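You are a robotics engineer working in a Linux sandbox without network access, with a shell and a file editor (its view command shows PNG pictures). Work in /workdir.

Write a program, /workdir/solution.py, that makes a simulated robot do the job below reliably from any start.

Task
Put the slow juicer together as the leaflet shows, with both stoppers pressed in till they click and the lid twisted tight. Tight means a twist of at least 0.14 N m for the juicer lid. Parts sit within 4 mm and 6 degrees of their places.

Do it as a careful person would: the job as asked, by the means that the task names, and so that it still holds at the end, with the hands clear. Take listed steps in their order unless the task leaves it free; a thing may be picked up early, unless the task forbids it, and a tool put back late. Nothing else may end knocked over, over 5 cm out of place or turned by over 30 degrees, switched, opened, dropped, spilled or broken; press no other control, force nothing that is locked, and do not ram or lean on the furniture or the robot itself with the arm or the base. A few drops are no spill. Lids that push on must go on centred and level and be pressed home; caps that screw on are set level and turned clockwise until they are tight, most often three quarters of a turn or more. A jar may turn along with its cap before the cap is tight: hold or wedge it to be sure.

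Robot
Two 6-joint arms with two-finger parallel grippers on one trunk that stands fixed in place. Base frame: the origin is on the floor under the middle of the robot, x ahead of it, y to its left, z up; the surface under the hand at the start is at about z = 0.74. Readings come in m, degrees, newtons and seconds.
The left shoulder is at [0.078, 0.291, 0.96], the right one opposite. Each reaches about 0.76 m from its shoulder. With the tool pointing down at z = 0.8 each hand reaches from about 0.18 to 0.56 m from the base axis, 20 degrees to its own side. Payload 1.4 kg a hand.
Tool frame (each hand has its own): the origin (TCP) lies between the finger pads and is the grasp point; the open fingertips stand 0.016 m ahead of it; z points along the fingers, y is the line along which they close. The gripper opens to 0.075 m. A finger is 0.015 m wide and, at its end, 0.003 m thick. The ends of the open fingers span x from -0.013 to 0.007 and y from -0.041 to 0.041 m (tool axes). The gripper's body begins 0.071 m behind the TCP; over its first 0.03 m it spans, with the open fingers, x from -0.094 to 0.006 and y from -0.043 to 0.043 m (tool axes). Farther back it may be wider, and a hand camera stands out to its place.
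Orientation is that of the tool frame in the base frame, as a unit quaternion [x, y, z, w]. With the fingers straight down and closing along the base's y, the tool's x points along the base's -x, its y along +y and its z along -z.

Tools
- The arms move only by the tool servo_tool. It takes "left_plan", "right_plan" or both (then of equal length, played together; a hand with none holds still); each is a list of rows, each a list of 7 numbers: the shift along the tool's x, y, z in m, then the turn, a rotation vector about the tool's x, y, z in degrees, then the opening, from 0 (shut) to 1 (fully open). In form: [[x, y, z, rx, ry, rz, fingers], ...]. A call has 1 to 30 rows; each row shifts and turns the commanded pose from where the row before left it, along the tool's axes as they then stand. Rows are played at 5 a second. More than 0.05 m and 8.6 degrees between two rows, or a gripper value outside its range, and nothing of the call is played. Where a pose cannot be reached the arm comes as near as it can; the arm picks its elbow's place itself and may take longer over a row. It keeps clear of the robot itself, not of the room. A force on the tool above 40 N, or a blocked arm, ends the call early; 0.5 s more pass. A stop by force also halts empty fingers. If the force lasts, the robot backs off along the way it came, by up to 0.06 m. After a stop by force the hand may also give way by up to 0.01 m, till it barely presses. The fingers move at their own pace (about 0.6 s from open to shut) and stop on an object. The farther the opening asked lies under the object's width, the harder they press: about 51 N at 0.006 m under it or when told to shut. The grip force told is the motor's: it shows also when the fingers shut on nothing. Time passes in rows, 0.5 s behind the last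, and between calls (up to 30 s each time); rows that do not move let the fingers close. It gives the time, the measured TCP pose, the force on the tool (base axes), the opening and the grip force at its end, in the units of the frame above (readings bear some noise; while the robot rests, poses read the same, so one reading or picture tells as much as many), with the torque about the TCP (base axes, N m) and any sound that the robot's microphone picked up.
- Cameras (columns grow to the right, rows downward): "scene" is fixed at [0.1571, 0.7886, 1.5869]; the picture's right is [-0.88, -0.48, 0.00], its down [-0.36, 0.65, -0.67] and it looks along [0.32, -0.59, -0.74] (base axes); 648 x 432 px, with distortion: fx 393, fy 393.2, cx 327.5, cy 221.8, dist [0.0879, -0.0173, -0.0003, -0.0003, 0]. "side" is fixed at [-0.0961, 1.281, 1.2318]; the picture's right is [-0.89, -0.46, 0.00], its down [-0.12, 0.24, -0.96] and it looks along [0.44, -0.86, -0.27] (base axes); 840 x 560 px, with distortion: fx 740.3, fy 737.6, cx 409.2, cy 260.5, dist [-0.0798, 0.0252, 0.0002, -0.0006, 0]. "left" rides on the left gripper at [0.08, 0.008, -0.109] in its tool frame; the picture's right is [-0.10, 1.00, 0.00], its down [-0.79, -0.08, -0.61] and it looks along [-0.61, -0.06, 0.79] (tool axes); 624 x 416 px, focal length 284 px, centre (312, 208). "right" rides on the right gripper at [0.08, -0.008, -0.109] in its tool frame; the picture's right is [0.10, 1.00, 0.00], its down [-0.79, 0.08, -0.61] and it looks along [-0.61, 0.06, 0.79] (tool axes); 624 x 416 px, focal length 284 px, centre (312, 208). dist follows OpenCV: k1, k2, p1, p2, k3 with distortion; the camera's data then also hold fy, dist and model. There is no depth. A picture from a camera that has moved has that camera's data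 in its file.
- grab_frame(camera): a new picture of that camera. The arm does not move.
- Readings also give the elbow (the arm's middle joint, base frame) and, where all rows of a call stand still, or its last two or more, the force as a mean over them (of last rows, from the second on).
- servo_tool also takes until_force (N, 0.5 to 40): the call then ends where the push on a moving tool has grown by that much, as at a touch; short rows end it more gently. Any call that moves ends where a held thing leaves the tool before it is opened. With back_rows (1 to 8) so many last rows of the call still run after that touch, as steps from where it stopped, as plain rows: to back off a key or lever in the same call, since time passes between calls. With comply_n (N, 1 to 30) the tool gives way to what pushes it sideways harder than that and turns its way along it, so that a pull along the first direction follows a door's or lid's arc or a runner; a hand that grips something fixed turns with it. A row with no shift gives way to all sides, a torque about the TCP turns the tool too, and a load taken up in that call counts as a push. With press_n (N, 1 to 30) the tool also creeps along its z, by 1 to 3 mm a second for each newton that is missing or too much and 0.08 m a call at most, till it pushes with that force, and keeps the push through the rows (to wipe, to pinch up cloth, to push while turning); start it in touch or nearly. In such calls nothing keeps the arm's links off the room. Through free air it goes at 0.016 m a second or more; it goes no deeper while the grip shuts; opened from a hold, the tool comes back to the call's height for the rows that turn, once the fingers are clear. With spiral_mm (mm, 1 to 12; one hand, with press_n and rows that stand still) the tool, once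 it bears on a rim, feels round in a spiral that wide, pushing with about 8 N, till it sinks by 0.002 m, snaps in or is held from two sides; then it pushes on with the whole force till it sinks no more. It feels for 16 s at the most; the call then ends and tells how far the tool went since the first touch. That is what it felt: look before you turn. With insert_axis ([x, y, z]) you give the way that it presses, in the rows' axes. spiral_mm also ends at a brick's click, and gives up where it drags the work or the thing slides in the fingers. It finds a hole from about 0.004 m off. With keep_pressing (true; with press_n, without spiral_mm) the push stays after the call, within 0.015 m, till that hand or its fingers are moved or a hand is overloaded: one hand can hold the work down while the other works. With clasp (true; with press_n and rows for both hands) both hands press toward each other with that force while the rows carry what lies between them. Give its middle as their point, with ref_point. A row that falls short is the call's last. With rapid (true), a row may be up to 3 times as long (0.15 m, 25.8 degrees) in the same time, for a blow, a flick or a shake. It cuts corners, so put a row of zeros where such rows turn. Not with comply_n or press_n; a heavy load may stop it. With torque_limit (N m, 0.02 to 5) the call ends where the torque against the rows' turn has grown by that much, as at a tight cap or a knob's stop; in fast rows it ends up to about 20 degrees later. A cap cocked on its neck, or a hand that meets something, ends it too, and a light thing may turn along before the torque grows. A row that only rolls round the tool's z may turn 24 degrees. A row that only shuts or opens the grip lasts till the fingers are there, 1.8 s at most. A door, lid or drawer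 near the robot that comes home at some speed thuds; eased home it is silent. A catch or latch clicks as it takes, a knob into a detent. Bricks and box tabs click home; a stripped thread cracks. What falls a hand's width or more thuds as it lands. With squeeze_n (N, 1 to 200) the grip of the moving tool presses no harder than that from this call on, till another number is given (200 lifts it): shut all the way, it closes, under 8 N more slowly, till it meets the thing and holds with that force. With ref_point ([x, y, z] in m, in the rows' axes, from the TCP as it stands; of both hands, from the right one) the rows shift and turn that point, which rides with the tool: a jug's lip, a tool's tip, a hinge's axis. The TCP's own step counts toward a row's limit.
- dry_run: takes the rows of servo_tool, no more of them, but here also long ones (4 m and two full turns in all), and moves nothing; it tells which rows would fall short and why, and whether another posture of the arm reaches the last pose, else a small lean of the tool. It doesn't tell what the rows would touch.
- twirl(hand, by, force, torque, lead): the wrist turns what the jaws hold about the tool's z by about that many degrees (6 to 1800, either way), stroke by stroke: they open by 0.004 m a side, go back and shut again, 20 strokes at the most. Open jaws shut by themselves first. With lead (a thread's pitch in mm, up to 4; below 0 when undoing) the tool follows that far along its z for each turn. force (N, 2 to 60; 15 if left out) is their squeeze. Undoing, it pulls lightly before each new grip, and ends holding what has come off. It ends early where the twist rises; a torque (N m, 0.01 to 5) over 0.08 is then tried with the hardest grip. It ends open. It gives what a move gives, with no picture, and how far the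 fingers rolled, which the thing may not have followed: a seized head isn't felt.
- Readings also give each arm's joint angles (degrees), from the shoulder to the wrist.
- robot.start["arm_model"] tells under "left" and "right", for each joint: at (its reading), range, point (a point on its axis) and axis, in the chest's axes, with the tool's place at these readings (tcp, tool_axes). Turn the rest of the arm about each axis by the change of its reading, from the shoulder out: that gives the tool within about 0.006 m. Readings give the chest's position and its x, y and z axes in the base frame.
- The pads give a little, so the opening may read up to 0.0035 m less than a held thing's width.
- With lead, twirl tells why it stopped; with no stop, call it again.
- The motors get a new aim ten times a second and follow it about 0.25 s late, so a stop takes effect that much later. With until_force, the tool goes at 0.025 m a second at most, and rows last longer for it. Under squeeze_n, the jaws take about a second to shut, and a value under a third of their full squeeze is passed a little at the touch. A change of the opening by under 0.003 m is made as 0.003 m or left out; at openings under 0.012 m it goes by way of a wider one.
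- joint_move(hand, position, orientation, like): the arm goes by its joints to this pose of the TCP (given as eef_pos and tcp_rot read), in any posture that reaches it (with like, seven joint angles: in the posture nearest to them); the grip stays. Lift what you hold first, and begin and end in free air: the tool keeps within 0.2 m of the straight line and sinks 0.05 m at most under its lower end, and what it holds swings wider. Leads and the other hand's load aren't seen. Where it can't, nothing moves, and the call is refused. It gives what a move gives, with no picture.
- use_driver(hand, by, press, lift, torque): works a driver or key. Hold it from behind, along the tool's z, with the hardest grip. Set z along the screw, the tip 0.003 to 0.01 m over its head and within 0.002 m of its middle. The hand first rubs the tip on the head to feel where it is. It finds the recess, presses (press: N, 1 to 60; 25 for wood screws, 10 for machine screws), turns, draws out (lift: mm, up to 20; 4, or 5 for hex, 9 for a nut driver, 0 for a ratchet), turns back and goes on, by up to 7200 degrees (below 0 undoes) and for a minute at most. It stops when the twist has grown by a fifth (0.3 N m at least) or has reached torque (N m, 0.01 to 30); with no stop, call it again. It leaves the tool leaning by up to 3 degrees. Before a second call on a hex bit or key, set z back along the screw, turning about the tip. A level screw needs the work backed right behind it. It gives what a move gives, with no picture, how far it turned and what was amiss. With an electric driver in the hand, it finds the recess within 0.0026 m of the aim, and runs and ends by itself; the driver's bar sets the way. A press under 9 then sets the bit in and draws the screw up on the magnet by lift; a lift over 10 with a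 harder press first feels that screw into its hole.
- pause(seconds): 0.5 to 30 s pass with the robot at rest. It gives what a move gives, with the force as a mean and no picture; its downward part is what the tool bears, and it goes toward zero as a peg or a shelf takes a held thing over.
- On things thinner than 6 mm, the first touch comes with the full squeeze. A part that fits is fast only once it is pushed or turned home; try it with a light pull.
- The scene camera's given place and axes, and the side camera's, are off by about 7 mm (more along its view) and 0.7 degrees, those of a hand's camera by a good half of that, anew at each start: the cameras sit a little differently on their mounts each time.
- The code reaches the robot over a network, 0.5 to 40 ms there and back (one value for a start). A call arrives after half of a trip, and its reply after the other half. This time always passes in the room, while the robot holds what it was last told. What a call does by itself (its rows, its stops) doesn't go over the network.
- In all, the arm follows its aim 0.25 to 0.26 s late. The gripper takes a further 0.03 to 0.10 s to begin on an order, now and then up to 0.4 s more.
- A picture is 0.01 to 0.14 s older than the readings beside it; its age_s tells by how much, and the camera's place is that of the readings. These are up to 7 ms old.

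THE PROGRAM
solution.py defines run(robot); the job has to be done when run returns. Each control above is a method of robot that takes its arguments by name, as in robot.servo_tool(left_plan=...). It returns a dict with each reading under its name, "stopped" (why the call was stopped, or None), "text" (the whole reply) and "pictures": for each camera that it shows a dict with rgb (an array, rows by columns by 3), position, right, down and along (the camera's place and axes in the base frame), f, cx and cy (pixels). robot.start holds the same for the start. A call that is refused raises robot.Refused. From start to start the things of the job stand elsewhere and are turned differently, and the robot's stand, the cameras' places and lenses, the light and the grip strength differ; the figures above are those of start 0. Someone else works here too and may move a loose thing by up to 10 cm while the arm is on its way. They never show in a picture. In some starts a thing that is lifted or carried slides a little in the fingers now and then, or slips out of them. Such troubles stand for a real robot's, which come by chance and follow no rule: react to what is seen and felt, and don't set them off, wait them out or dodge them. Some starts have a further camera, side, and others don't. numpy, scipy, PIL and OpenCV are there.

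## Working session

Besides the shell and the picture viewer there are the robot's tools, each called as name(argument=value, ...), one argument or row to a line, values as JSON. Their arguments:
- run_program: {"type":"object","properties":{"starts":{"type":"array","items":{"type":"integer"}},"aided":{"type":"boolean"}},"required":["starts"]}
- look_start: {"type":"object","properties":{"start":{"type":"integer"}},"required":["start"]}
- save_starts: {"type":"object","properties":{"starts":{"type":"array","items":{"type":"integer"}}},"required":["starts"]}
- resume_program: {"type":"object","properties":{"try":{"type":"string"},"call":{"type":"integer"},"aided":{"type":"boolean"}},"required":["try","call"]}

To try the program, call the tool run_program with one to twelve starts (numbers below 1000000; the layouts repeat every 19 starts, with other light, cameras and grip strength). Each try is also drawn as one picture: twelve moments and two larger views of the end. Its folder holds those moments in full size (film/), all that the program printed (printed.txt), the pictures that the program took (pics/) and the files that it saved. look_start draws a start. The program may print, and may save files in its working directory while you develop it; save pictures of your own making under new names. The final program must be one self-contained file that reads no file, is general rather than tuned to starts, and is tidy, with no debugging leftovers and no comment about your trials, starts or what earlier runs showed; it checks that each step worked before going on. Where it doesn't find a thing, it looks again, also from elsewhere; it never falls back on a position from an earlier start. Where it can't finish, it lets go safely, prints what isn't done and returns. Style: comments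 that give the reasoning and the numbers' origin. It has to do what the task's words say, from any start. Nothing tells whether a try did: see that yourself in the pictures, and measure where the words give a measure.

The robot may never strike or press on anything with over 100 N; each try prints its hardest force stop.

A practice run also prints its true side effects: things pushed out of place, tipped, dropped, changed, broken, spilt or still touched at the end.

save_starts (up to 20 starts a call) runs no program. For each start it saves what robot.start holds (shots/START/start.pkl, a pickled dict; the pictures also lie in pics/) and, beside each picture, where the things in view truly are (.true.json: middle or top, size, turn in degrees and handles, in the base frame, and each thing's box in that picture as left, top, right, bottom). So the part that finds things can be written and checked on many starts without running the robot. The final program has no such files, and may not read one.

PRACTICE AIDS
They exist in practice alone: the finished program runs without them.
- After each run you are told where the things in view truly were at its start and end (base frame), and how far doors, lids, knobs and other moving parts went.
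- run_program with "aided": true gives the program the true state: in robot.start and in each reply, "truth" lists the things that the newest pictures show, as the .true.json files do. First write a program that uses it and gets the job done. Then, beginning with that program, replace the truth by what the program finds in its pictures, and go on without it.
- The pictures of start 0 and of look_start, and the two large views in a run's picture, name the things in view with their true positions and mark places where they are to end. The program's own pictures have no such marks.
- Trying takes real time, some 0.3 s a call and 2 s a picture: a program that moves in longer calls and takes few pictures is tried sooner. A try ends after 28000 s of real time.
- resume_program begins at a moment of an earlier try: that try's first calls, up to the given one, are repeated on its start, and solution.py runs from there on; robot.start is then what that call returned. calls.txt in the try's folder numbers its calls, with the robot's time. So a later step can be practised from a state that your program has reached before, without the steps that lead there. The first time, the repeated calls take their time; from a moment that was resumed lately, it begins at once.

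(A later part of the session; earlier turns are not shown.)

```bash
cd /workdir && cat src/a_math.py src/b_shapes.py src/c_arm.py
```

```text
"""Puts the slow juicer together in the leaflet's order."""
from collections import namedtuple
from contextlib import suppress
from functools import cached_property, lru_cache
from itertools import chain, product

import cv2
import numpy as np
from numpy.linalg import inv, norm
from scipy.sparse.csgraph import dijkstra
from scipy.spatial import cKDTree
from scipy.spatial.distance import cdist
from scipy.spatial.transform import Rotation

MM = 0.001
DEG = np.pi / 180
TABLE = 0.74  # height of the table top, from the task
X, Y, Z = 0, 1, 2


class Trouble(Exception):
    """A step didn't come out as it should."""


class Lost(Trouble):
    """A part isn't where it is thought to be."""


class Dropped(Lost):
    """A part has left the fingers."""


class NoWay(Trouble):
    """An arm can't get somewhere; it hasn't moved."""


# ---------------------------------------------------------------------------
# Poses are 4 x 4 matrices. All helpers also take stacks of them.
# ---------------------------------------------------------------------------

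def shift(x=0.0, y=0.0, z=0.0):
    offset = np.stack(np.broadcast_arrays(x, y, z), -1)
    pose = np.zeros(offset.shape[:-1] + (4, 4)) + np.eye(4)
    pose[..., :3, 3] = offset
    return pose


def turn(axis, angle):
    pose = np.zeros(np.shape(angle) + (4, 4)) + np.eye(4)
    i, j = (axis + 1) % 3, (axis + 2) % 3
    pose[..., i, i] = pose[..., j, j] = np.cos(angle)
    pose[..., j, i], pose[..., i, j] = np.sin(angle), -np.sin(angle)
    return pose


def frame(axes, origin):
    pose = shift(*origin)
    pose[:3, :3] = Rotation.from_matrix(axes).as_matrix()
    return pose


def nudge(step):
    """The pose for six numbers: a shift and a rotation vector."""
    pose = shift(*np.moveaxis(step[..., :3], -1, 0))
    pose[..., :3, :3] = Rotation.from_rotvec(np.array(step[..., 3:])).as_matrix()
    return pose


def step_between(a, b):
    """The six numbers that lead from pose a to pose b, in a's axes."""
    pose = inv(a) @ b
    return np.concatenate([pose[..., :3, 3], Rotation.from_matrix(pose[..., :3, :3]).as_rotvec()], -1)


def between(a, b, shares):
    return a @ nudge(np.multiply.outer(shares, step_between(a, b)))


def apply(pose, points):
    moved = np.asarray(points) @ np.swapaxes(pose[..., :3, :3], -1, -2)
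    return moved + (pose[..., :3, 3] if np.ndim(points) == 1 else pose[..., None, :3, 3])


def unit(v):
    return v / np.maximum(norm(v, axis=-1, keepdims=True), 1e-12)


def wrap(angle, period=2 * np.pi):
    return (angle + period / 2) % period - period / 2


def yaw_of(pose):
    return np.arctan2(pose[1, 0] - pose[0, 1], pose[0, 0] + pose[1, 1])


def lean_of(pose):
    return np.arccos(np.clip(pose[2, 2], -1, 1))


def footprint(points):
    return cv2.convexHull(np.float32(points[:, :2]))


def spread(across, up, lean, yaw):
    """Standard deviations of a pose, given in mm and degrees."""
    return np.array([across * MM, across * MM, up * MM, lean * DEG, lean * DEG, yaw * DEG])


def tool_at(x, y, z, heading, tilt):
    """A tool pose with the fingers closing level, tilted from straight down toward the heading."""
    return shift(x, y, z) @ turn(Z, heading) @ turn(Y, np.pi - tilt)


# ---------------------------------------------------------------------------
# Shapes. They serve to predict edges in a picture and to keep clear of things.
# ---------------------------------------------------------------------------

# Brightness and two colour differences, so that a coloured edge stands out from a shadow's.
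OPPONENT = np.array([[1 / 3, 1 / 3, 1 / 3], [0.7, -0.7, 0], [0.35, 0.35, -0.7]])
# The paints as the cameras show them (red, green, blue) where the table reads 0.5.
GREY, BLACK, RED, ORANGE, GREEN, WHITE, BROWN, MESH, STEEL, CLEAR = range(10)
PAINT = np.array([(.5, .5, .5), (.2, .2, .2), (.58, .14, .14), (.85, .5, .14), (.22, .55, .24),
                  (.82, .82, .79), (.42, .25, .14), (.42, .43, .45), (.4, .4, .4), (.5, .53, .52)]) @ OPPONENT.T


class Shape:
    """Turned surfaces and boxes, given in mm from the middle of the thing's foot."""
    CELL = 0.5 * MM
    FAR = 0.1  # distances are worked out up to this far

    def __init__(self, lean=0, yaws=(0,), margin=0):
        self.cones, self.boxes, self.notches, self.fields = [], [], [], {}
        self.radius = self.height = 0.0
        self.stance = turn(X, -lean * DEG)  # how it stands on the table
        self.yaws = np.array(yaws) * DEG  # the turns at which it looks different
        self.margin = margin * MM  # how much farther the arms, but for their cameras, keep off it

    def lathe(self, paint, *profile, x=0, sharp=True):
        """Turns a line of (radius, height) points about an upright axis. Only sharp ones give edges."""
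        points = np.array(profile) * MM
        self.cones += [(x * MM, *a, *b, paint, sharp) for a, b in zip(points, points[1:])]
        self.radius = max(self.radius, abs(x) * MM + points[:, 0].max())
        self.height = max(self.height, points[:, 1].max())
        return self

    def box(self, paint, *spans):
        corners = np.sort(np.transpose(spans), 0) * MM
        self.boxes.append((corners, paint))
        self.radius = max(self.radius, norm(abs(corners[:, :2]).max(0)))
        self.height = max(self.height, corners[1, 2])
        return self

    def notch(self, *spans):
        self.notches.append(np.sort(np.transpose(spans), 0) * MM)
        return self

    def in_notch(self, points):
        inside = np.zeros(len(points), bool)
        for low, high in self.notches:
            inside |= np.all((points > low) & (points < high), -1)
        return inside

    def ball(self):
        return np.array([0, 0, self.height / 2]), np.hypot(self.radius, self.height / 2)

    @cached_property
    def skin(self):
        """Points about a centimetre apart on all turned surfaces and box edges."""
        points = [self.outline(np.array([1.0, 0, 0]), 0.01)[0]]
        for x, r0, z0, r1, z1, _, _ in self.cones:
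            for r, z in np.linspace((r0, z0), (r1, z1), int(abs(z1 - z0) / 0.015) + 2)[1:-1]:
                angle = np.arange(0, 2 * np.pi, 0.012 / r)
                points.append(np.c_[x + r * np.cos(angle), r * np.sin(angle), np.full(len(angle), z)])
        return np.vstack(points)

    @cached_property
    def corners(self):
        bounds = np.array([self.skin.min(0) - self.margin, self.skin.max(0) + self.margin])
        return np.array([bounds[pick, range(3)] for pick in np.ndindex(2, 2, 2)])

    @cached_property
    def falls(self):
        """Its other ways to lie on the table: on each side of its outline that has its middle over it."""
        profile = np.array([cone[1:5] for cone in self.cones if cone[0] == 0]).reshape(-1, 2)
        hull, middle, poses = footprint(np.r_[profile, profile * [-1, 1]])[:, 0], self.skin.mean(0), []
        for a, b in zip(hull, np.roll(hull, -1, 0)):
            along = unit(b - a)
            if a[0] > 0 and b[1] > 0 and -3 * MM < (middle[1:] - a) @ along < norm(b - a) + 3 * MM:
                pose = turn(X, -np.arctan2(along[1], along[0]))
                pose = shift(0, -apply(pose, middle)[Y], -apply(pose, (0, *a))[Z]) @ pose
                poses += [pose @ turn(Z, roll) for roll in (self.yaws[::2] if along[1] else [0])]
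        return [pose for pose in poses if apply(pose, self.skin)[:, Z].min() > -2 * MM]

    def cast(self, eye, rays):
        """Depth, paint, upward share of the normal and face number of each ray's first opaque hit."""
        hits = np.tile([np.inf, GREY, 0, -1], (len(rays), 1))

        def take(depth, valid, paint, upward, face):
            i = np.flatnonzero(valid & (depth > 0) & (depth < hits[:, 0]))
            if self.notches:
                i = i[~self.in_notch(eye + rays[i] * depth[i, None])]
            for column, value in enumerate((depth, paint, upward, face)):
                hits[i, column] = value[i] if np.ndim(value) else value

        dx, dy, dz = rays.T
        with np.errstate(all="ignore"):
            for face, (x, r0, z0, r1, z1, paint, _) in enumerate(self.cones):
                ex, ey = eye[0] - x, eye[1]
                if paint == CLEAR:
                    continue
                if z0 == z1:
                    t = (z0 - eye[2]) / dz
                    r = np.hypot(ex + t * dx, ey + t * dy)
                    take(t, (r - r0) * (r - r1) <= 0, paint, np.sign(eye[2] - z0), face)
                    continue
                slope = (r1 - r0) / (z1 - z0)
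                r_eye, dr = r0 + slope * (eye[2] - z0), slope * dz
                a, b = dx * dx + dy * dy - dr * dr, ex * dx + ey * dy - r_eye * dr
                root = np.sqrt(b * b - a * (ex * ex + ey * ey - r_eye * r_eye))
                for sign in (-1, 1):
                    t = (sign * root - b) / a
                    z = eye[2] + t * dz
                    take(t, (z - z0) * (z - z1) <= 0, paint, sign * slope / np.hypot(1, slope), face)
            for k, (corners, paint) in enumerate(self.boxes):
                t = (corners[:, None] - eye) / rays
                enter, axis = t.min(0).max(1), t.min(0).argmax(1)
                take(enter, enter < t.max(0).min(1), paint, -np.sign(dz) * (axis == Z), 100 + 3 * k + axis)
        return hits

    def outline(self, eye, spacing):
        """Points, tangents and paints along all rims, box edges and the sides as seen from the eye."""
        pieces, rims = [], {}

        def line(a, b, paint):
            n = int(np.ceil(norm(b - a) / spacing))
            points = a + np.outer((np.arange(n) + 0.5) / n, b - a)
            pieces.append(np.c_[points, np.tile([*unit(b - a), paint], (n, 1))])

        for x, r0, z0, r1, z1, paint, sharp in self.cones:
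            if not sharp:
                continue
            rims.setdefault((x, r0, z0), paint)
            rims.setdefault((x, r1, z1), paint)
            if z0 != z1:
                cosine = (r0 + (r1 - r0) / (z1 - z0) * (eye[2] - z0)) / np.hypot(eye[0] - x, eye[1])
                for sign in (-1, 1) if abs(cosine) < 0.95 else ():
                    angle = np.arctan2(eye[1], eye[0] - x) + sign * np.arccos(cosine)
                    out = np.array([np.cos(angle), np.sin(angle), 0])
                    line([x, 0, z0] + r0 * out, [x, 0, z1] + r1 * out, paint)
        for (x, r, z), paint in rims.items():
            angle = np.linspace(0, 2 * np.pi, int(np.ceil(2 * np.pi * r / spacing)), endpoint=False)
            c, s, one = np.cos(angle), np.sin(angle), np.ones_like(angle)
            pieces.append(np.c_[x + r * c, r * s, z * one, -s, c, 0 * one, paint * one])
        for corners, paint in self.boxes:
            for pick in np.ndindex(2, 2, 2):
                for axis in np.flatnonzero(np.array(pick) == 0):
                    start = corners[pick, range(3)]
                    line(start, np.where(np.arange(3) == axis, corners[1], start), paint)
        table = np.vstack(pieces)
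        table = table[~self.in_notch(table[:, :3])]
        return table[:, :3], table[:, 3:6], table[:, 6].astype(int)

    def distance(self, points):
        """How far the points are from the surface; turned surfaces are looked up by radius and height."""
        if self.cones and not self.fields:
            size = ((np.array([self.height + 2 * self.FAR, self.radius + self.FAR])) / self.CELL).astype(int)
            for axis in {cone[0] for cone in self.cones}:
                drawing = np.ones(size, np.uint8)
                for _, *ends, _, _ in (cone for cone in self.cones if cone[0] == axis):
                    cells = np.round((np.reshape(ends, (2, 2)) + [0, self.FAR]) / self.CELL).astype(int)
                    cv2.line(drawing, *map(tuple, cells.tolist()), 0)
                drawing = cv2.morphologyEx(drawing, cv2.MORPH_OPEN, np.ones((9, 9)))  # fills the walls
                self.fields[axis] = cv2.distanceTransform(drawing, cv2.DIST_L2, 5) * self.CELL
        nearest = np.full(len(points), self.FAR + self.margin)
        for axis, field in self.fields.items():
            row = np.clip((points[:, 2] + self.FAR) / self.CELL + 0.5, 0, field.shape[0] - 1)
            column = np.minimum(np.hypot(points[:, 0] - axis, points[:, 1]) / self.CELL + 0.5, field.shape[1] - 1)
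            nearest = np.minimum(nearest, field[row.astype(int), column.astype(int)])
        for (low, high), _ in self.boxes:
            nearest = np.minimum(nearest, norm(points - np.clip(points, low, high), axis=1))
        return nearest


def make_shapes():
    """The parts' sizes, from fitting these very shapes to close pictures of them from all sides."""
    def cup(paint):
        return (Shape().lathe(paint, (25, 0), (28.35, 85), (25.3, 85))
                .lathe(paint, (25.3, 85), (22.5, 3), (0, 3), sharp=False))

    # On base and bowl, -x is the pulp side with the wide spout and +x the juice side.
    base = (Shape(yaws=range(0, 180, 10)).box(BLACK, (-134, 134), (-68.8, 68.8), (0, 9.9))
            .lathe(RED, (59.7, 9.9), (59.7, 116.2))
            .lathe(BLACK, (59.7, 116.2), (59.7, 131.9), (55.5, 131.9), (55.5, 125), (6.9, 125))
            .lathe(STEEL, (6.9, 125), (6.9, 135.2), (5.2, 135.2), (5.2, 157), (0, 157)))
    bowl = (Shape(yaws=range(0, 180, 10)).lathe(CLEAR, (54, 0), (54, 58), (51.2, 58))
            .lathe(CLEAR, (51.2, 58), (51.2, 3), (9, 3), sharp=False))
    cage = (Shape(yaws=range(0, 180, 20)).lathe(WHITE, (49.3, 53), (49.3, 66), (45.3, 66), (45.3, 53), (49.3, 53))
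            .lathe(WHITE, (49.4, 0), (49.4, 7.8), (44.3, 7.8), (44.3, 0)))
    for side, spout in ((-1, 16.7), (1, 11.6)):
        base.lathe(BLACK, (31.4, 9.9), (31.4, 15.9), (27.4, 15.9), (27.4, 9.9), x=98.6 * side)
        base.notch((40 * side, 70 * side), (-spout - 2.5, spout + 2.5), (125.3, 140))
        bowl.box(BLACK, (53 * side, 99.4 * side), (-spout, spout), (0, 18.9))
        bowl.lathe(BLACK, (11.9, 18.9), (11.9, 27.3), (8.1, 27.3), (8.1, 18.9), x=79.9 * side)
        cage.box(WHITE, (45.2 * side, 48.3 * side), (-3.9, 3.9), (7.8, 53))
        cage.box(ORANGE, (-3.9, 3.9), (45.2 * side, 48.3 * side), (7.8, 53))
    return {
        "base": base, "bowl": bowl, "cage": cage, "pulp cup": cup(BLACK), "juice cup": cup(CLEAR),
        "sieve": (Shape().lathe(MESH, (18.3, 0), (20.6, 13.8))
                  .lathe(GREEN, (20.6, 13.8), (28.8, 13.8), (28.8, 25), (25.2, 25), (20.5, 13.9))
                  .lathe(MESH, (20.5, 13.9), (17.3, 1), (0, 1), sharp=False)),
        "seal": Shape().lathe(ORANGE, (13.9, 0), (13.9, 7.6), (7.7, 7.6), (7.7, 0)),
        "screen": (Shape().lathe(BLACK, (29.4, 0), (29.4, 5)).lathe(MESH, (29.4, 5), (42.9, 63.9))
                   .lathe(BLACK, (42.9, 63.9), (43, 78), (39.3, 78))
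                   .lathe(BLACK, (39.3, 78), (39.3, 63.9), (27.4, 5), (16, 5), sharp=False)),
        "auger": (Shape().lathe(BROWN, (20.8, 0), (20.8, 5))
                  .lathe(BROWN, (20.8, 5), (29, 45), (27, 54), (8.8, 68), sharp=False)
                  .lathe(BROWN, (8.8, 68), (8.8, 86), (7, 88), (0, 88))),
        "stopper": Shape().lathe(ORANGE, (7, 0), (7, 6.3), (11.7, 6.3), (11.7, 18.3), (10.6, 20), (0, 20)),
        "lid": (Shape().lathe(BLACK, (58, 0), (58, 12.7), (54.1, 12.7), (54.1, 0))
                .lathe(CLEAR, (50.7, 12.7), (50.7, 39.7), (21.2, 57.8), (21.2, 105), (18, 105))),
        "hopper": (Shape().lathe(RED, (25, 0), (25, 15.4), (42.3, 33.3), (42.3, 44), (38.6, 44))
                   .lathe(RED, (38.6, 44), (38.6, 35), (19, 15.4), (19, 0), sharp=False)),
        "pusher": Shape().lathe(BLACK, (16.6, 0), (16.6, 52), (21.9, 52), (21.9, 55.5), (11.8, 55.5),
                                (11.8, 91.2), (8.9, 96), (0, 96)),
        # The leaflet leans back and faces the robot. Its black panel tells it from the walls.
        "leaflet": (Shape(lean=30, yaws=range(-130, -49, 5)).box(WHITE, (-210, 210), (0, 4), (4, 306))
                    .box(BLACK, (87, 195), (-0.5, 0), (23, 80)).box(RED, (123, 159), (-1, 0), (34, 70))
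                    .box(BLACK, (-5, 42), (-0.5, 0), (24, 62)).box(RED, (-176, -146), (-0.5, 0), (48, 70))),
        # The robot's own slab and mast, measured in the room cameras' pictures, from table height.
        # The arm's own guard halts it about 2 cm before them.
        "stand": (Shape(margin=20).box(BLACK, (-85, 155), (-435, 435), (58, 130))
                  .box(BLACK, (-85, -15), (-35, 35), (130, 900))),
    }


SHAPES = make_shapes()


# A way to hold a part, in mm: the width between the pads, the height of the fingertips' lowest point, the radius of
# the wall that is pinched (0: across the whole part) and how far the pads go past the part's middle.
Hold = namedtuple("Hold", "width lowest wall past", defaults=(0, 0))
# Of several holds the first is the surest; the later ones are for the end of the reach or for tight places.
CUP_HOLDS = [Hold(56.5, 63), Hold(3, 70, wall=26.8), Hold(56.5, 70, past=-4), Hold(3, 76.5, wall=26.8),
             Hold(56.5, 77, past=-3)]
SIEVE_HOLDS = [Hold(57.6, 15), Hold(57.6, 15.5, past=-4)]
BOWL_HOLDS = [Hold(3, 39, wall=52.6), Hold(3, 44, wall=52.6, past=-4), Hold(3, 48, wall=52.6, past=-4)]
SEAL_HOLDS = [Hold(24.5, 1, past=1), Hold(24.5, 2.5, past=2)]
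RING_HOLDS = [Hold(4, 11.5, wall=29.4)]  # the low rings on the base's tray
STOPPER_HOLDS = [Hold(23.4, 9.5), Hold(23.4, 10.5, past=4)]  # 3 mm over the collar, which would take the push

# One step of the leaflet, in mm. The part ends on a support, at (x, z) in that one's axes. On its way down it has
# to be over everything at "over" and centred at "entry" above that seat; at "rest" it stops unless it is pushed or
# turned. Its turn on the seat counts up to "period" degrees. The squeeze is in N.
Step = namedtuple("Step", "support x z over entry rest period squeeze holds")
STEPS = {
    "pulp cup": Step("base", -98.6, 12, 4, 4, 0, 10, 20, CUP_HOLDS),
    "juice cup": Step("base", 98.6, 12, 4, 4, 0, 10, 20, CUP_HOLDS),
    "sieve": Step("juice cup", 0, 71.2, 14, 2, 0, 10, 20, SIEVE_HOLDS),
    "bowl": Step("base", 0, 125, 32, 32, 0, 360, 40, BOWL_HOLDS),
    "seal": Step("base", 0, 129, 55, 29, 23, 10, 3, SEAL_HOLDS),  # more squeeze would press it oval
    "cage": Step("bowl", 0, 4, 55, 55, 0, 180, 30, [Hold(4, 56.5, wall=47.3)]),
    "screen": Step("bowl", 0, 4, 66, 29, 0, 10, 30, [Hold(3.7, 67.5, wall=41.1)]),
    "auger": Step("base", 0, 137, 70, 21, 15, 10, 40, [Hold(17.6, 71)]),
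    "pulp stopper": Step("bowl", -79.9, 21.3, 6.3, 6.3, 2, 10, 40, STOPPER_HOLDS),
    "juice stopper": Step("bowl", 79.9, 21.3, 6.3, 6.3, 2, 10, 40, STOPPER_HOLDS),
    "lid": Step("bowl", 0, 50, 50, 20, 4, 10, 30, [Hold(42.4, 78)]),
    "hopper": Step("lid", 0, 90, 15, 15, 0, 10, 30, [Hold(3.7, 34.5, wall=40.4)]),
    "pusher": Step("hopper", 0, -34, 78, 49, 0, 10, 30, [Hold(23.6, 76)]),
}
TWISTED = ("auger", "lid")
STICKING = ("seal", "lid")  # half way home, these can't simply be lifted off again

# ---------------------------------------------------------------------------
# The arms: geometry, and the errors that lie between their readings and the truth.
# ---------------------------------------------------------------------------

# Lengths and joint ranges are those of robot.start["arm_model"], the ranges less about 3 degrees.
UPPER_ARM, FOREARM, FOREARM_SET, WRIST = 0.264, 0.245, 0.06, 0.074
TOOL = shift(0.0437, 0, 0.1664)
JOINT_LOW = np.array([-145, -85, 15, -86, 5, -115]) * DEG
JOINT_HIGH = np.array([170, 115, 172, 86, 175, 115]) * DEG
STIFFNESS = np.array([400, 400, 350, 18, 20, 15])  # N m per radian, from leaning on the table
FULL_GAP = 0.075

# A finger in slices, in mm and tool axes, as measured in the hand's own picture:
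# z, lowest x, highest x, and its thickness at those two.
FINGER = np.array([(16.5, -6, 5.5, 2.4, 2.4), (1.5, -19, 6, 3, 5.2), (-11, -31, 6, 3, 7.4), (-38, -57, 6, 4, 19),
                   (-46, -68, 7, 6, 22.5), (-56, -94, 7.7, 22.7, 22.7), (-66, -94, 7.7, 22.7, 22.7)]) * MM
# What touches things is its convex hull, as the torques show when its flank is pressed on.
FINGER_HULL = np.array([FINGER[0], np.array([-46, -82, 7.4, 20, 22.5]) * MM, *FINGER[-2:]])
# Its outline in the picture (x, distance from the pad's face, z), for finding the camera's mount.
FINGER_OUTLINE = np.array([(-55.8, 3, -37.5), (-24.4, 0.5, -4.3), (-6.1, 0.1, 16.1), (5, 0.2, 16.7), (6, 2.4, 15.9),
                           (5.8, 5.2, 1.5), (6, 7.4, -11.3), (5.5, 22.1, -45.4), (7.7, 22.7, -54)]) * MM
CARRIAGE = np.array([(x, y, z) for x in (-94, 7) for y in (-52, 52) for z in (-101, -66)]) * MM


def finger_slices(gap, levels=FINGER[:, 0], finger=FINGER):
    """Corners of the fingers' slices: (finger, slice, corner, xyz)."""
    x0, x1, t0, t1 = (np.interp(-levels, -finger[:, 0], column) for column in finger.T[1:])
    one = np.array([(x0, 0 * t0, levels), (x1, 0 * t1, levels), (x1, t1, levels), (x0, t0, levels)])
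    one = one.transpose(2, 0, 1) + [0, gap / 2, 0]
    return np.array([one, one * [1, -1, 1]])


@lru_cache
def hand_balls(gap):
    """The hand as balls (x, y, z, radius) in tool axes. The fingers are points, too close for a wall to pass."""
    edges = finger_slices(gap, np.arange(16.5, -60, -3) * MM, FINGER_HULL)
    balls = [(*corner, 0) for corner in edges.reshape(-1, 3)]
    for finger in finger_slices(gap, np.array([16.5, 9, 1.5, -7, -16, -26, -37, -50, -65]) * MM, FINGER_HULL):
        for corners in finger:
            spacing = 0.006 + 0.14 * (FINGER[0, 0] - corners[0, 2])
            for a, b in zip(corners, np.roll(corners, -1, 0)):
                n = int(np.ceil(norm(b - a) / spacing))
                balls += [(*(a + (b - a) * i / n), 0) for i in range(1, n)]
    balls += [(x, y, -0.083, 0.018) for x in (-0.08, -0.056, -0.032, -0.008) for y in np.linspace(-0.036, 0.036, 4)]
    balls += [(-0.0437, 0, z, 0.031) for z in (-0.11, -0.135, -0.16, -0.18)]  # the gripper's motor
    balls += [(x, 0, -0.128, 0.009) for x in np.arange(-0.005, 0.075, 0.012)]  # the camera's boom
    return np.array(balls + [(0.089, 0, -0.121, 0.021)])  # the camera


# Balls on the links: link number, place in that link's axes, radius.
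LINK_BALLS = np.array([(0, 0, 0, -0.06, 0.045), (1, 0, 0, 0, 0.05), (2, 0, 0, 0, 0.05), (3, 0, 0, 0, 0.04)]
                      + [(1, 0, 0, z, 0.038) for z in (0.055, 0.105, 0.16, 0.21)]
                      + [(2, -FOREARM_SET, 0, z, 0.036) for z in (0.03, 0.075, 0.12, 0.16, 0.2)]
                      + [(3, -0.047, 0, WRIST, 0.037), (3, -0.03, 0, 0.03, 0.03)])


class Arm:
    """One arm. Its share of the world's state vector holds the errors of its readings."""
    # Joint offsets, pose of the foot, sag per N m, camera mount, and what is left at any one posture.
    OFFSET, FOOT, SAG, MOUNT, LOCAL = slice(0, 6), slice(6, 12), slice(12, 18), slice(18, 24), slice(24, 30)
    # Their means and spreads, from comparing readings with pictures of known things.
    MEAN = np.r_[np.zeros(10), -0.7 * DEG, 0, np.array([0, 0.03, 0.07, 0.3, 0.5, 0]) * DEG, np.zeros(12)]
    SPREAD = np.r_[np.array([0.6, 0.7, 0.8, 2.2, 1.5, 3.2]) * DEG, spread(7, 7, 0.5, 0.3),
                   np.array([0.01, 0.04, 0.08, 0.2, 0.3, 0.01]) * DEG, spread(3, 5, 0.3, 0.3),
                   spread(0.6, 0.6, 0.2, 0.2)]

    def __init__(self, world, name):
        self.world, self.name = world, name
        self.side = 1 if name == "left" else -1
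        self.shoulder = np.array([0.06, 0.3 * self.side, 0.96])
        self.state = world.enlarge(self.MEAN, self.SPREAD)
        right = unit(np.array([-0.097 * self.side, 0.995, 0]))
        along = unit(np.array([-0.608, -0.0592 * self.side, 0.7915]))
        self.mount = frame(np.c_[right, np.cross(along, right), along], (0.08, 0.0075 * self.side, -0.109))
        self.read(world.robot.start)
        self.aim, self.opening = self.reading, FULL_GAP
        self.q_seen = self.q
        self.load, self.trim = None, np.zeros(3)

    def read(self, reply):
        axes = Rotation.from_quat(reply[self.name + "_tcp_rot"]).as_matrix()
        self.reading = frame(axes, reply[self.name + "_eef_pos"])
        self.q = self.solve(self.reading)[0]
        self.gap = reply[self.name + "_finger_gap"]
        self.force, self.torque = np.array(reply[self.name + "_wrist_force"]), np.array(reply[self.name + "_ft_torque"])

    def links(self, q):
        """Frames of the six links and the tool, by the arm's drawing."""
        q, side = np.moveaxis(q, -1, 0), self.side
        frames = [shift(*self.shoulder) @ turn(Z, -side * q[0])]
        for link in (shift(0.02) @ turn(Y, q[1]), shift(z=UPPER_ARM) @ turn(Y, q[2]),
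                     shift(-FOREARM_SET, 0, FOREARM) @ turn(Y, q[3]),
                     shift(z=WRIST) @ turn(X, side * (np.pi / 2 - q[4])), turn(Z, -side * q[5]), TOOL):
            frames.append(frames[-1] @ link)
        return frames

    def solve(self, tool):
        """Joint angles for a tool pose, elbow up and bent by 6 degrees at least, and the reach that is to spare."""
        wrist = tool @ inv(TOOL)
        x, y, z = np.moveaxis(wrist[..., :3, 3] - self.shoulder, -1, 0)
        bearing = np.arctan2(y, x)
        axes = turn(Z, -bearing) @ wrist
        pitch = wrap(np.arctan2(axes[..., 0, 2], axes[..., 2, 2]) - 0.75 * np.pi) + 0.75 * np.pi
        out, up = np.hypot(x, y) - 0.02 - WRIST * np.sin(pitch), z - WRIST * np.cos(pitch)
        forearm = np.hypot(FOREARM, FOREARM_SET)
        cosine = (out ** 2 + up ** 2 - UPPER_ARM ** 2 - forearm ** 2) / (2 * UPPER_ARM * forearm)
        bend = np.arccos(np.clip(cosine, -1, np.cos(6 * DEG)))
        lift = np.arctan2(out, up) - np.arctan2(forearm * np.sin(bend), UPPER_ARM + forearm * np.cos(bend))
        elbow = bend + np.arctan2(FOREARM_SET, FOREARM)
        swivel = np.pi / 2 + self.side * np.arcsin(np.clip(axes[..., 1, 2], -1, 1))
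        roll = -self.side * np.arctan2(axes[..., 1, 0], axes[..., 1, 1])
        q = np.stack([-self.side * bearing, lift, elbow, pitch - lift - elbow, swivel, roll], -1)
        return q, UPPER_ARM + forearm - np.hypot(out, up)

    def joint_error(self, q, errors):
        """The joints' offsets, and their sag under the links' weight (kg and places fitted to pictures)."""
        frames, torque = self.links(q), np.zeros(np.shape(q))
        for link, mass, place in ((1, 1.4, (0, 0, 0.13)), (2, 0.98, (-0.05, 0, 0.12)),
                                  (3, 0.47, (0, 0, 0.06)), (5, 1.0, (0.01, 0, 0.07))):
            for joint in range(1, min(link, 4) + 1):
                axis = frames[joint][..., :3, Y] if joint < 4 else -self.side * frames[joint][..., :3, X]
                lever = apply(frames[link], place) - frames[joint][..., :3, 3]
                torque[..., joint] += 9.81 * mass * np.cross(lever, axis)[..., Z]
        return errors[..., self.OFFSET] + errors[..., self.SAG] * torque

    def foot(self, errors):
        return shift(*self.shoulder) @ nudge(errors[..., self.FOOT]) @ shift(*-self.shoulder)

    def true_links(self, q, state=None):
        errors = (self.world.state if state is None else state)[..., self.state]
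        frames = self.foot(errors) @ np.array(self.links(q + self.joint_error(q, errors)))
        frames[-1] = frames[-1] @ nudge(errors[..., self.LOCAL])
        return frames

    def pose(self, state=None):
        """Where the tool truly is."""
        return self.true_links(self.q, state)[-1]

    def joints_for(self, tool):
        """The joint readings at which the tool truly has this pose, and their room to the limits.

        Each 1.5 mm of spare reach after the first count like a degree of room."""
        errors = self.world.state[self.state]
        q, spare = self.solve(inv(self.foot(errors)) @ tool @ inv(nudge(errors[self.LOCAL])))
        q = q - self.joint_error(q, errors)
        return q, np.minimum(np.minimum(q - JOINT_LOW, JOINT_HIGH - q).min(-1), (spare / (1.5 * MM) - 1) * DEG)

    def link_balls(self, frames):
        places = [apply(frames[int(ball[0])], ball[1:4]) for ball in LINK_BALLS]
        return np.stack(places, -2), LINK_BALLS[:, 4]

    def balls(self, q):
        """The whole arm, coarsely, at these joint readings."""
        frames, hand = self.true_links(q), hand_balls(round(self.gap, 3))
        hand = np.vstack([hand[hand[:, 3] > 0], [(-0.03, 0, -0.04, 0.055), (0, 0, 0, 0.012 + self.gap / 2)]])
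        places, radii = self.link_balls(frames)
        return np.vstack([places, apply(frames[-1], hand[:, :3])]), np.r_[radii, hand[:, 3]]
```

```bash
cd /workdir && cat src/d_vision.py src/e_world.py
```

```text
# ---------------------------------------------------------------------------
# Pictures, and fitting a shape's edges to them.
# ---------------------------------------------------------------------------

class View:
    """A picture without distortion, in opponent colours, with the robot masked out."""

    def __init__(self, picture):
        rgb, self.f = picture["rgb"], picture["f"]
        if "dist" in picture:
            lens, ideal = (np.array([[self.f, 0, picture["cx"]], [0, fy, picture["cy"]], [0, 0, 1]])
                           for fy in (picture["fy"], self.f))
            rgb = cv2.undistort(rgb, lens, np.array(picture["dist"]), None, ideal)
        self.centre = np.array([picture["cx"], picture["cy"]]) - 0.5  # pixel centres are whole numbers here
        self.given = frame(np.c_[picture["right"], picture["down"], picture["along"]], picture["position"])
        # Table, walls and floor are grey and fill the brighter half: they set white balance and exposure.
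        sample = rgb[::4, ::4].reshape(-1, 3).astype(float)
        grey = np.median(sample[sample.sum(1) > np.percentile(sample.sum(1), 45)], 0)
        self.colour = cv2.transform((rgb * (0.55 / grey)).astype(np.float32), OPPONENT)
        self.covered = (rgb.max(2) == 0).astype(np.uint8) if "dist" in picture else np.zeros(rgb.shape[:2], np.uint8)
        self.own_hand = np.zeros_like(self.covered)
        self.to_tool = np.eye(4)

    def pixels(self, points):
        return points[..., :2] / np.maximum(points[..., 2:], 1e-3) * self.f + self.centre

    def at(self, image, pixels, outside=0):
        grid = pixels.astype(np.float32).reshape(len(pixels), -1, 2)
        values = cv2.remap(image, grid, None, cv2.INTER_LINEAR, borderValue=outside)
        return values.reshape(pixels.shape[:-1] + image.shape[2:])

    def cover_balls(self, places, radii):
        for place, radius in zip(places, radii):
            if place[2] > 1.5 * radius:
                size = radius * self.f * norm(place) / place[2] ** 2 + 3
                cv2.circle(self.covered, tuple(self.pixels(place).astype(int).tolist()), int(size), 1, -1)

    def cover_hand(self, mount, gap):
        """Draws the camera's own hand. All of it lies at x below 8 mm in tool axes."""
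        self.to_tool = mount
        pieces = [finger[i:i + 2].reshape(-1, 3) for finger in finger_slices(gap) for i in range(len(FINGER) - 1)]
        for corners in pieces + [CARRIAGE]:
            hull = cv2.convexHull(np.round(self.pixels(apply(inv(mount), corners))).astype(np.int32))
            cv2.fillConvexPoly(self.own_hand, hull, 1)
        self.near_hand = cv2.dilate(self.own_hand, np.ones((9, 9), np.uint8))

    def shows(self, points):
        """Whether points in camera axes are in the picture and not behind the robot."""
        pixels = self.pixels(points)
        inside = np.all((pixels > 3) & (pixels < np.array(self.covered.shape[::-1]) - 4), -1) & (points[:, 2] > 0.03)
        u, v = np.round(pixels[inside]).astype(int).T
        hidden = self.covered[v, u] > 0
        if self.own_hand.any():
            hidden |= (self.near_hand[v, u] > 0) & (apply(self.to_tool, points[inside])[:, X] < 8 * MM)
        inside[inside] = ~hidden
        return inside

    @lru_cache(maxsize=6)
    def slope(self, blur):
        """The picture's gradient to the right and downward."""
        smooth = cv2.GaussianBlur(self.colour, (0, 0), blur)
        return [cv2.Sobel(smooth, -1, i, 1 - i, scale=blur / 8) for i in (1, 0)]


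def cast_scene(scene, rays):
    """Like Shape.cast, for (shape, pose in camera axes) pairs; the last column tells which was hit."""
    hits = np.tile([np.inf, GREY, 0, -1, -1], (len(rays), 1))
    for k, (shape, pose) in enumerate(scene):
        middle, radius = shape.ball()
        middle = apply(pose, middle)
        i = np.flatnonzero(middle @ middle - (rays @ middle) ** 2 < radius ** 2)
        if len(i):
            own = shape.cast(inv(pose)[:3, 3], rays[i] @ pose[:3, :3])
            nearer = own[:, 0] < hits[i, 0]
            hits[i[nearer], :4], hits[i[nearer], 4] = own[nearer], k
    return hits


class Edges:
    """Points on a thing's edges, with the direction and the colour step that the picture should show."""

    def __init__(self, view, pose, points, tangents, steps, weights):
        self.view, self.pose, self.points, self.steps, self.weights = view, pose, points, steps, weights
        seen = apply(pose, points)
        self.pixels = view.pixels(seen)
        along = unit(view.pixels(apply(pose, points + 1e-4 * tangents)) - self.pixels)
        self.normals = np.c_[-along[:, 1], along[:, 0]]
        # How far each point moves across its edge, in pixels, for a step of the thing in its own axes.
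        rate = np.c_[self.normals, -(self.normals * seen[:, :2]).sum(1) / seen[:, 2]] * view.f / seen[:, 2:]
        rate = rate @ pose[:3, :3]
        self.rates = np.c_[rate, np.cross(points, rate)]
        size = norm(steps, axis=1)
        self.clear = size == 0  # an edge of clear plastic may be lighter or darker than what is behind it
        self.needed = np.clip(0.25 * size, 0.02, 0.08)

    @classmethod
    def of_shape(cls, view, shape, pose, others, spacing, any_colour):
        eye = inv(pose)[:3, 3]
        points, tangents, paints = shape.outline(eye, spacing * max(norm(eye - shape.ball()[0]), 0.1) / view.f)
        keep = view.shows(apply(pose, points))
        points, tangents, clear = points[keep], tangents[keep], paints[keep] == CLEAR
        seen = apply(pose, points)
        depth = norm(seen, axis=1)
        across = np.cross(seen / depth[:, None], tangents @ pose[:3, :3].T)
        # A ray just to each side of a point tells whether it is in sight, and which paints meet there.
        offset = unit(across) * (0.8 * depth / view.f)[:, None]
        a, b = np.split(cast_scene([(shape, pose)] + others, unit(np.vstack([seen + offset, seen - offset]))), 2)
        near, far = np.minimum(a[:, 0], b[:, 0]), np.maximum(a[:, 0], b[:, 0])
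        own = np.where(a[:, 0] < b[:, 0], a[:, 4], b[:, 4]) == 0
        divides = np.any(a[:, 3:] != b[:, 3:], 1) | (far > near + 4 * MM)
        keep = np.where(clear, near > depth - 3 * MM, own & divides & (abs(near - depth) < 15 * MM))
        keep &= (far > depth - 3 * MM) & (norm(across, axis=1) > 0.3)
        keep &= (near > depth - 5 * MM) | (abs(tangents[:, Z]) > 0.1)
        if len(points):
            before_hand = view.at(view.own_hand, view.pixels(seen)) > 0
            for hit in a, b:
                hit[before_hand & (hit[:, 0] > depth + 0.03), 1:3] = BLACK, 0
        # The light comes from above. Where colours differ, brightness counts for less, as it varies more.
        lit = [PAINT[hit[:, 1].astype(int)] * np.where(hit[:, 1] == GREY, 1, 0.8 + 0.3 * hit[:, 2])[:, None]
               for hit in (a, b)]
        steps = lit[0] - lit[1]
        steps[:, 0] *= np.where(norm(steps[:, 1:], axis=1) > 0.1, 0.4, 1)
        steps[clear] = 0
        keep &= clear | (norm(steps, axis=1) > 0.02)
        weights = np.where(clear | (a[:, 1] == b[:, 1]), 0.3, 1)
        return cls(view, pose, points[keep], tangents[keep], steps[keep] * (not any_colour), weights[keep])

    @classmethod
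    def of_fingers(cls, view, pose, gap):
        shares = (np.arange(5)[:, None, None] + 0.5) / 5
        tangents = np.diff(FINGER_OUTLINE, axis=0)
        points = (FINGER_OUTLINE[:-1] + shares * tangents + [0, gap / 2, 0]).reshape(-1, 3)
        tangents = np.tile(unit(tangents), (5, 1))
        points, tangents = np.vstack([points, points * [1, -1, 1]]), np.vstack([tangents, tangents * [-1, 1, -1]])
        return cls(view, pose, points, tangents, np.tile([-0.3, 0, 0], (len(points), 1)), np.ones(len(points)))

    def agreement(self, change):
        """How much a colour change, of shape (points, any, 3), is like the expected step."""
        return np.where(self.clear[:, None], norm(change, axis=2), np.einsum("ntc,nc->nt", change, unit(self.steps)))

    def scores(self, poses, blur):
        """How well the edges fall on the picture's at each of these poses."""
        pixels = self.view.pixels(apply(poses, self.points)).swapaxes(0, 1)
        right, down = (self.view.at(slope, pixels) for slope in self.view.slope(blur))
        change = right * self.normals[:, 0, None, None] + down * self.normals[:, 1, None, None]
        strength = self.agreement(change) / (0.7 * self.needed[:, None])
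        return self.weights @ (strength / (1 + abs(strength))) / self.weights.sum()

    def probe(self, reach):
        """Finds the picture's edges along each normal: their offsets, and strengths from 0 to 1."""
        t = np.arange(-reach - 1.5, reach + 1.6, 0.5)
        line = self.pixels[:, None] + self.normals[:, None] * t[:, None]
        along = self.normals[:, None, ::-1] * [-1, 1]
        profile = sum(self.view.at(self.view.colour, line + k * along) for k in (-1.3, 0, 1.3)) / 3
        change = profile[:, 4:] - profile[:, :-4]
        step = self.agreement((change[:, :-2] + 2 * change[:, 1:-1] + change[:, 2:]) / 4) / self.needed[:, None]
        a, b, c = step[:, :-2], step[:, 1:-1], step[:, 2:]
        peak = (b > a) & (b >= c) & (b > 0.3)
        self.offsets = t[4:-4] + 0.25 * (a - c) / np.where(peak, a - 2 * b + c, -1)
        self.strengths = np.where(peak, b * b / (1 + b * b), 0)

    def match(self, step, sigma):
        """For the thing moved by a step: the offset of the likeliest edge at each point, and its credit."""
        credit = self.strengths * np.exp(-0.5 * ((self.offsets - (self.rates @ step)[:, None]) / sigma) ** 2)
        best = np.arange(len(credit)), credit.argmax(1)
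        return self.offsets[best], credit[best]


class Fit:
    """A thing's pose in camera axes, fitted to one picture, starting from a pose with a covariance."""
    FEWEST = 12  # edge points

    def __init__(self, edges_at, pose, covariance):
        self.pose, self.quality, self.support = pose, 0.0, 0.0
        edges = edges_at(pose, 6)
        self.in_sight = len(edges.points) >= self.FEWEST
        if not self.in_sight:
            return
        self.search(edges, covariance)
        prior = inv(covariance)
        for sigma in 2.5, 1.5, 1.0:
            edges = edges_at(self.pose, 4)
            if len(edges.points) < self.FEWEST:
                return
            edges.probe(int(2 * sigma) + 1)
            back, step = step_between(self.pose, pose), np.zeros(6)
            for _ in range(3):
                offsets, credit = edges.match(step, sigma)
                # Neighbouring points err alike, so each counts as good to about 1.5 pixels only.
                weighted = edges.rates.T * credit * edges.weights / 2
                information, pull = weighted @ edges.rates, weighted @ offsets
                step = np.linalg.solve(information + prior, pull + prior @ back)
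            self.pose = self.pose @ nudge(step)
        self.edges, self.credit = edges, edges.match(step, 1.0)[1]
        self.support = edges.weights.sum()
        self.quality = self.credit @ edges.weights / self.support
        # What the picture alone says, as a step from the fitted pose, with the shapes' own errors added.
        self.noise = inv(information + np.diag(spread(100, 100, 60, 60) ** -2))
        self.step = self.noise @ (pull - information @ step)
        sight = 0.004 * (inv(self.pose)[:3, 3])
        self.noise += np.diag(spread(0.3, 0.3, 0.4, 0.4) ** 2)
        self.noise[:3, :3] += np.outer(sight, sight)

    def search(self, edges, covariance):
        """Where the edges may be several pixels off, tries random poses and closes in on the best."""
        random, origin, best = np.random.default_rng(0), self.pose, np.zeros(6)
        root = np.linalg.cholesky(covariance)
        doubt, scale = np.sqrt(np.mean(np.sum((edges.rates @ root) ** 2, 1))), 1.0
        while doubt * scale > 1.5:
            steps = best + scale * random.normal(size=(800 if scale == 1 else 300, 6)) @ root.T
            steps[0] = best
            scores = edges.scores(origin @ nudge(steps), 4 if doubt * scale > 12 else 2 if doubt * scale > 4 else 1.3)
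            best = steps[np.argmax(scores - 0.004 * np.sum((steps @ inv(root).T) ** 2, 1))]
            scale *= 0.55
        self.pose = origin @ nudge(best)


# ---------------------------------------------------------------------------
# What is known: one Kalman filter over the errors of arms and cameras and the poses of all parts.
# ---------------------------------------------------------------------------

STANDING, LYING = spread(1, 0.15, 0.15, 1), spread(1, 1, 1, 1)  # doubt about a part upright on the table, and otherwise


class Part:
    """A thing whose pose is reckoned from the table, from the hand that holds it, or from the base."""

    def __init__(self, world, name):
        self.world, self.name = world, name
        self.shape = SHAPES["stopper" if "stopper" in name else name]
        self.state = world.enlarge(np.zeros(6), STANDING)
        self.known, self.parent, self.rest, self.play = False, None, np.eye(4), STANDING
        self.failures, self.turned, self.done = 0, 0.0, False
        self.missed = 0  # pictures in a row that should have shown it and didn't
        self.step = STEPS.get(name)

    def pose(self, state=None):
        own = self.rest @ nudge((self.world.state if state is None else state)[..., self.state])
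        return own if self.parent is None else self.parent.pose(state) @ own

    def put(self, pose, doubt, parent=None, play=None):
        """Starts afresh from this pose. Play is how far the part may have shifted between two looks."""
        self.known, self.parent, self.missed = True, parent, 0
        self.rest = pose if parent is None else inv(parent.pose()) @ pose
        self.play = doubt if play is None else play
        self.world.forget(self.state, 0, doubt)
        self.world.state[self.state] = 0


class World:
    # The share of a shape's edges that a picture has to confirm, and what it may where the thing isn't.
    GOOD, GOOD_IN_SHADE, BARE = 0.33, 0.52, 0.22

    def __init__(self, robot):
        self.robot, self.state, self.covariance = robot, np.zeros(0), np.zeros((0, 0))
        self.arms = [Hand(self, "left"), Hand(self, "right")]
        self.room_cameras = {name: self.enlarge(np.zeros(6), spread(7, 12, 0.7, 0.7))
                             for name in ("scene", "side") if name in robot.start["pictures"]}
        self.parts = {name: Part(self, name) for name in ["base", "leaflet", *STEPS]}
        self.base = self.parts["base"]
        self.fixtures = [(SHAPES["stand"], shift(z=TABLE))]
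        self.table = None  # an outline within which there surely is table
        self.reserved = []  # outlines on the table that have to stay free
        self.clicks = 0

    def enlarge(self, mean, doubt):
        start = len(self.state)
        self.state = np.r_[self.state, mean]
        self.covariance = np.pad(self.covariance, (0, len(mean)))
        self.covariance[start:, start:] = np.diag(doubt ** 2)
        return np.arange(start, len(self.state))

    def forget(self, indices, keep, doubt):
        """Scales what is known about these states and adds new doubt."""
        self.covariance[indices] *= keep
        self.covariance[:, indices] *= keep
        self.covariance[indices, indices] += doubt ** 2

    def follow(self, arm, q):
        """An arm's local error fades as its joints move; 10 degrees is a guess at how fast."""
        keep, local = np.exp(-norm(q - arm.q_seen) / (10 * DEG)), arm.state[Arm.LOCAL]
        self.state[local] *= keep
        self.forget(local, keep, Arm.SPREAD[Arm.LOCAL] * np.sqrt(1 - keep ** 2))
        arm.q_seen = q

    def known_parts(self):
        return [part for part in self.parts.values() if part.known]

    def things(self, *without):
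        return self.fixtures + [(part.shape, part.pose()) for part in self.known_parts() if part not in without]

    def hidden(self, point, eyes, part):
        """For each eye, whether other things hide this point of the part. A shaft within it doesn't count."""
        scene = [(shape, shift(*-point) @ pose) for shape, pose in self.things(part)]
        depth = cast_scene(scene, unit(eyes - point))[:, 0]
        return (depth > 15 * MM) & (depth < norm(eyes - point, axis=1))

    def view(self, camera, picture=None):
        view = View(picture or self.robot.grab_frame(camera=camera)["pictures"][camera])
        view.name, view.arm = camera, next((arm for arm in self.arms if arm.name == camera), None)
        if view.arm:
            view.q, view.gap = view.arm.q, view.arm.gap
            view.cover_hand(view.arm.mount @ nudge(self.state[view.arm.state[Arm.MOUNT]]), view.gap)
        for arm in self.arms:
            places, radii = arm.balls(arm.q)
            count = len(LINK_BALLS) if arm is view.arm else len(radii)
            view.cover_balls(apply(inv(self.camera(view)), places[:count]), radii[:count])
        return view

    def camera(self, view, state=None):
        state = self.state if state is None else state
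        if view.arm is None:
            return view.given @ nudge(state[..., self.room_cameras[view.name]])
        return view.arm.true_links(view.q, state)[-1] @ view.arm.mount @ nudge(state[..., view.arm.state[Arm.MOUNT]])

    def linearise(self, pose_for):
        """A pose that depends on the state, and its step per change of the state."""
        poses = pose_for(self.state + 1e-6 * np.eye(len(self.state) + 1, len(self.state), -1))
        return poses[0], step_between(poses[0], poses[1:]).T / 1e-6

    def absorb(self, pose_for, fit, gate=np.inf):
        """Kalman update with a fitted pose, twice over as the first errors are large. False if it jars."""
        before = self.state
        for _ in range(2):
            pose, rates = self.linearise(pose_for)
            surprise = step_between(pose, fit.pose) + fit.step + rates @ (self.state - before)
            weight = inv(rates @ self.covariance @ rates.T + fit.noise)
            fit.jar = surprise @ weight @ surprise
            if fit.jar > gate:
                self.state = before
                return False
            gain = self.covariance @ rates.T @ weight
            self.state = before + gain @ surprise
        self.covariance -= gain @ rates @ self.covariance
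        self.covariance = (self.covariance + self.covariance.T) / 2
        return True

    def scene(self, view, without=None):
        to_camera = inv(self.camera(view))
        return [(shape, to_camera @ pose) for shape, pose in self.things(without)]

    def fit_fingers(self, view):
        def pose_for(state):
            return inv(view.arm.mount @ nudge(state[..., view.arm.state[Arm.MOUNT]]))

        pose, rates = self.linearise(pose_for)
        fit = Fit(lambda at, _: Edges.of_fingers(view, at, view.gap), pose, rates @ self.covariance @ rates.T)
        if fit.quality > self.GOOD:
            self.absorb(pose_for, fit, 30)
        return fit

    def fit_part(self, view, part, loose=0, shaded=False):
        """Looks for a part near where it is thought to be; it may have shifted by loose times its play.

        In deep shade the paints can't be trusted, and any edge has to do."""
        def pose_for(state):
            return inv(self.camera(view, state)) @ part.pose(state)

        def edges_at(pose, spacing):
            return Edges.of_shape(view, part.shape, pose, others, spacing, shaded)

        if view.arm:
            self.follow(view.arm, view.q)
        others = self.scene(view, part)
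        pose, rates = self.linearise(pose_for)
        doubt = rates @ self.covariance @ rates.T + np.diag((spread(0.3, 0.3, 0.3, 0.3) + loose * part.play) ** 2)
        fit = Fit(edges_at, pose, doubt)
        # In a wide search a few edge points match something by chance, so they have to match all the better.
        chance = 3 / max(fit.support, 1) if loose > 1 else 0
        fit.good = fit.quality > (self.GOOD_IN_SHADE if shaded else self.GOOD) + chance
        if fit.good and not self.absorb(pose_for, fit, 25):
            fit.good = False
            if loose:
                self.forget(part.state, 1, loose * part.play)
                fit.good = self.absorb(pose_for, fit, 40)
        return fit

    def study(self, view, watched=None):
        """Updates everything from one picture, the largest landmarks first. Returns the watched part's fit."""
        to_camera = inv(self.camera(view))

        def size(part):
            middle, radius = part.shape.ball()
            middle = apply(to_camera @ part.pose(), middle)
            off_axis = np.arccos(unit(middle)[Z]) - np.arcsin(min(radius / norm(middle), 1))
            return radius / norm(middle) * (off_axis < 50 * DEG) * (0.3 if part.name in FAINT else 1)

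        for part in sorted(self.known_parts(), key=size, reverse=True):
            if part is not watched and size(part) > (0.02 if view.arm else 0):
                fit = self.fit_part(view, part)
                if fit.support > (25 if view.arm else 8):
                    part.missed = 0 if fit.good else part.missed + (fit.quality < self.BARE)
        fit = None
        for loose, shaded in ((1, False), (3, False), (0, True)) if watched else ():
            fit = self.fit_part(view, watched, loose, shaded)
            if fit.good:
                watched.missed = 0
                break
        return fit


FAINT = ("juice cup", "bowl", "leaflet")  # poor landmarks: clear, or only roughly measured
```

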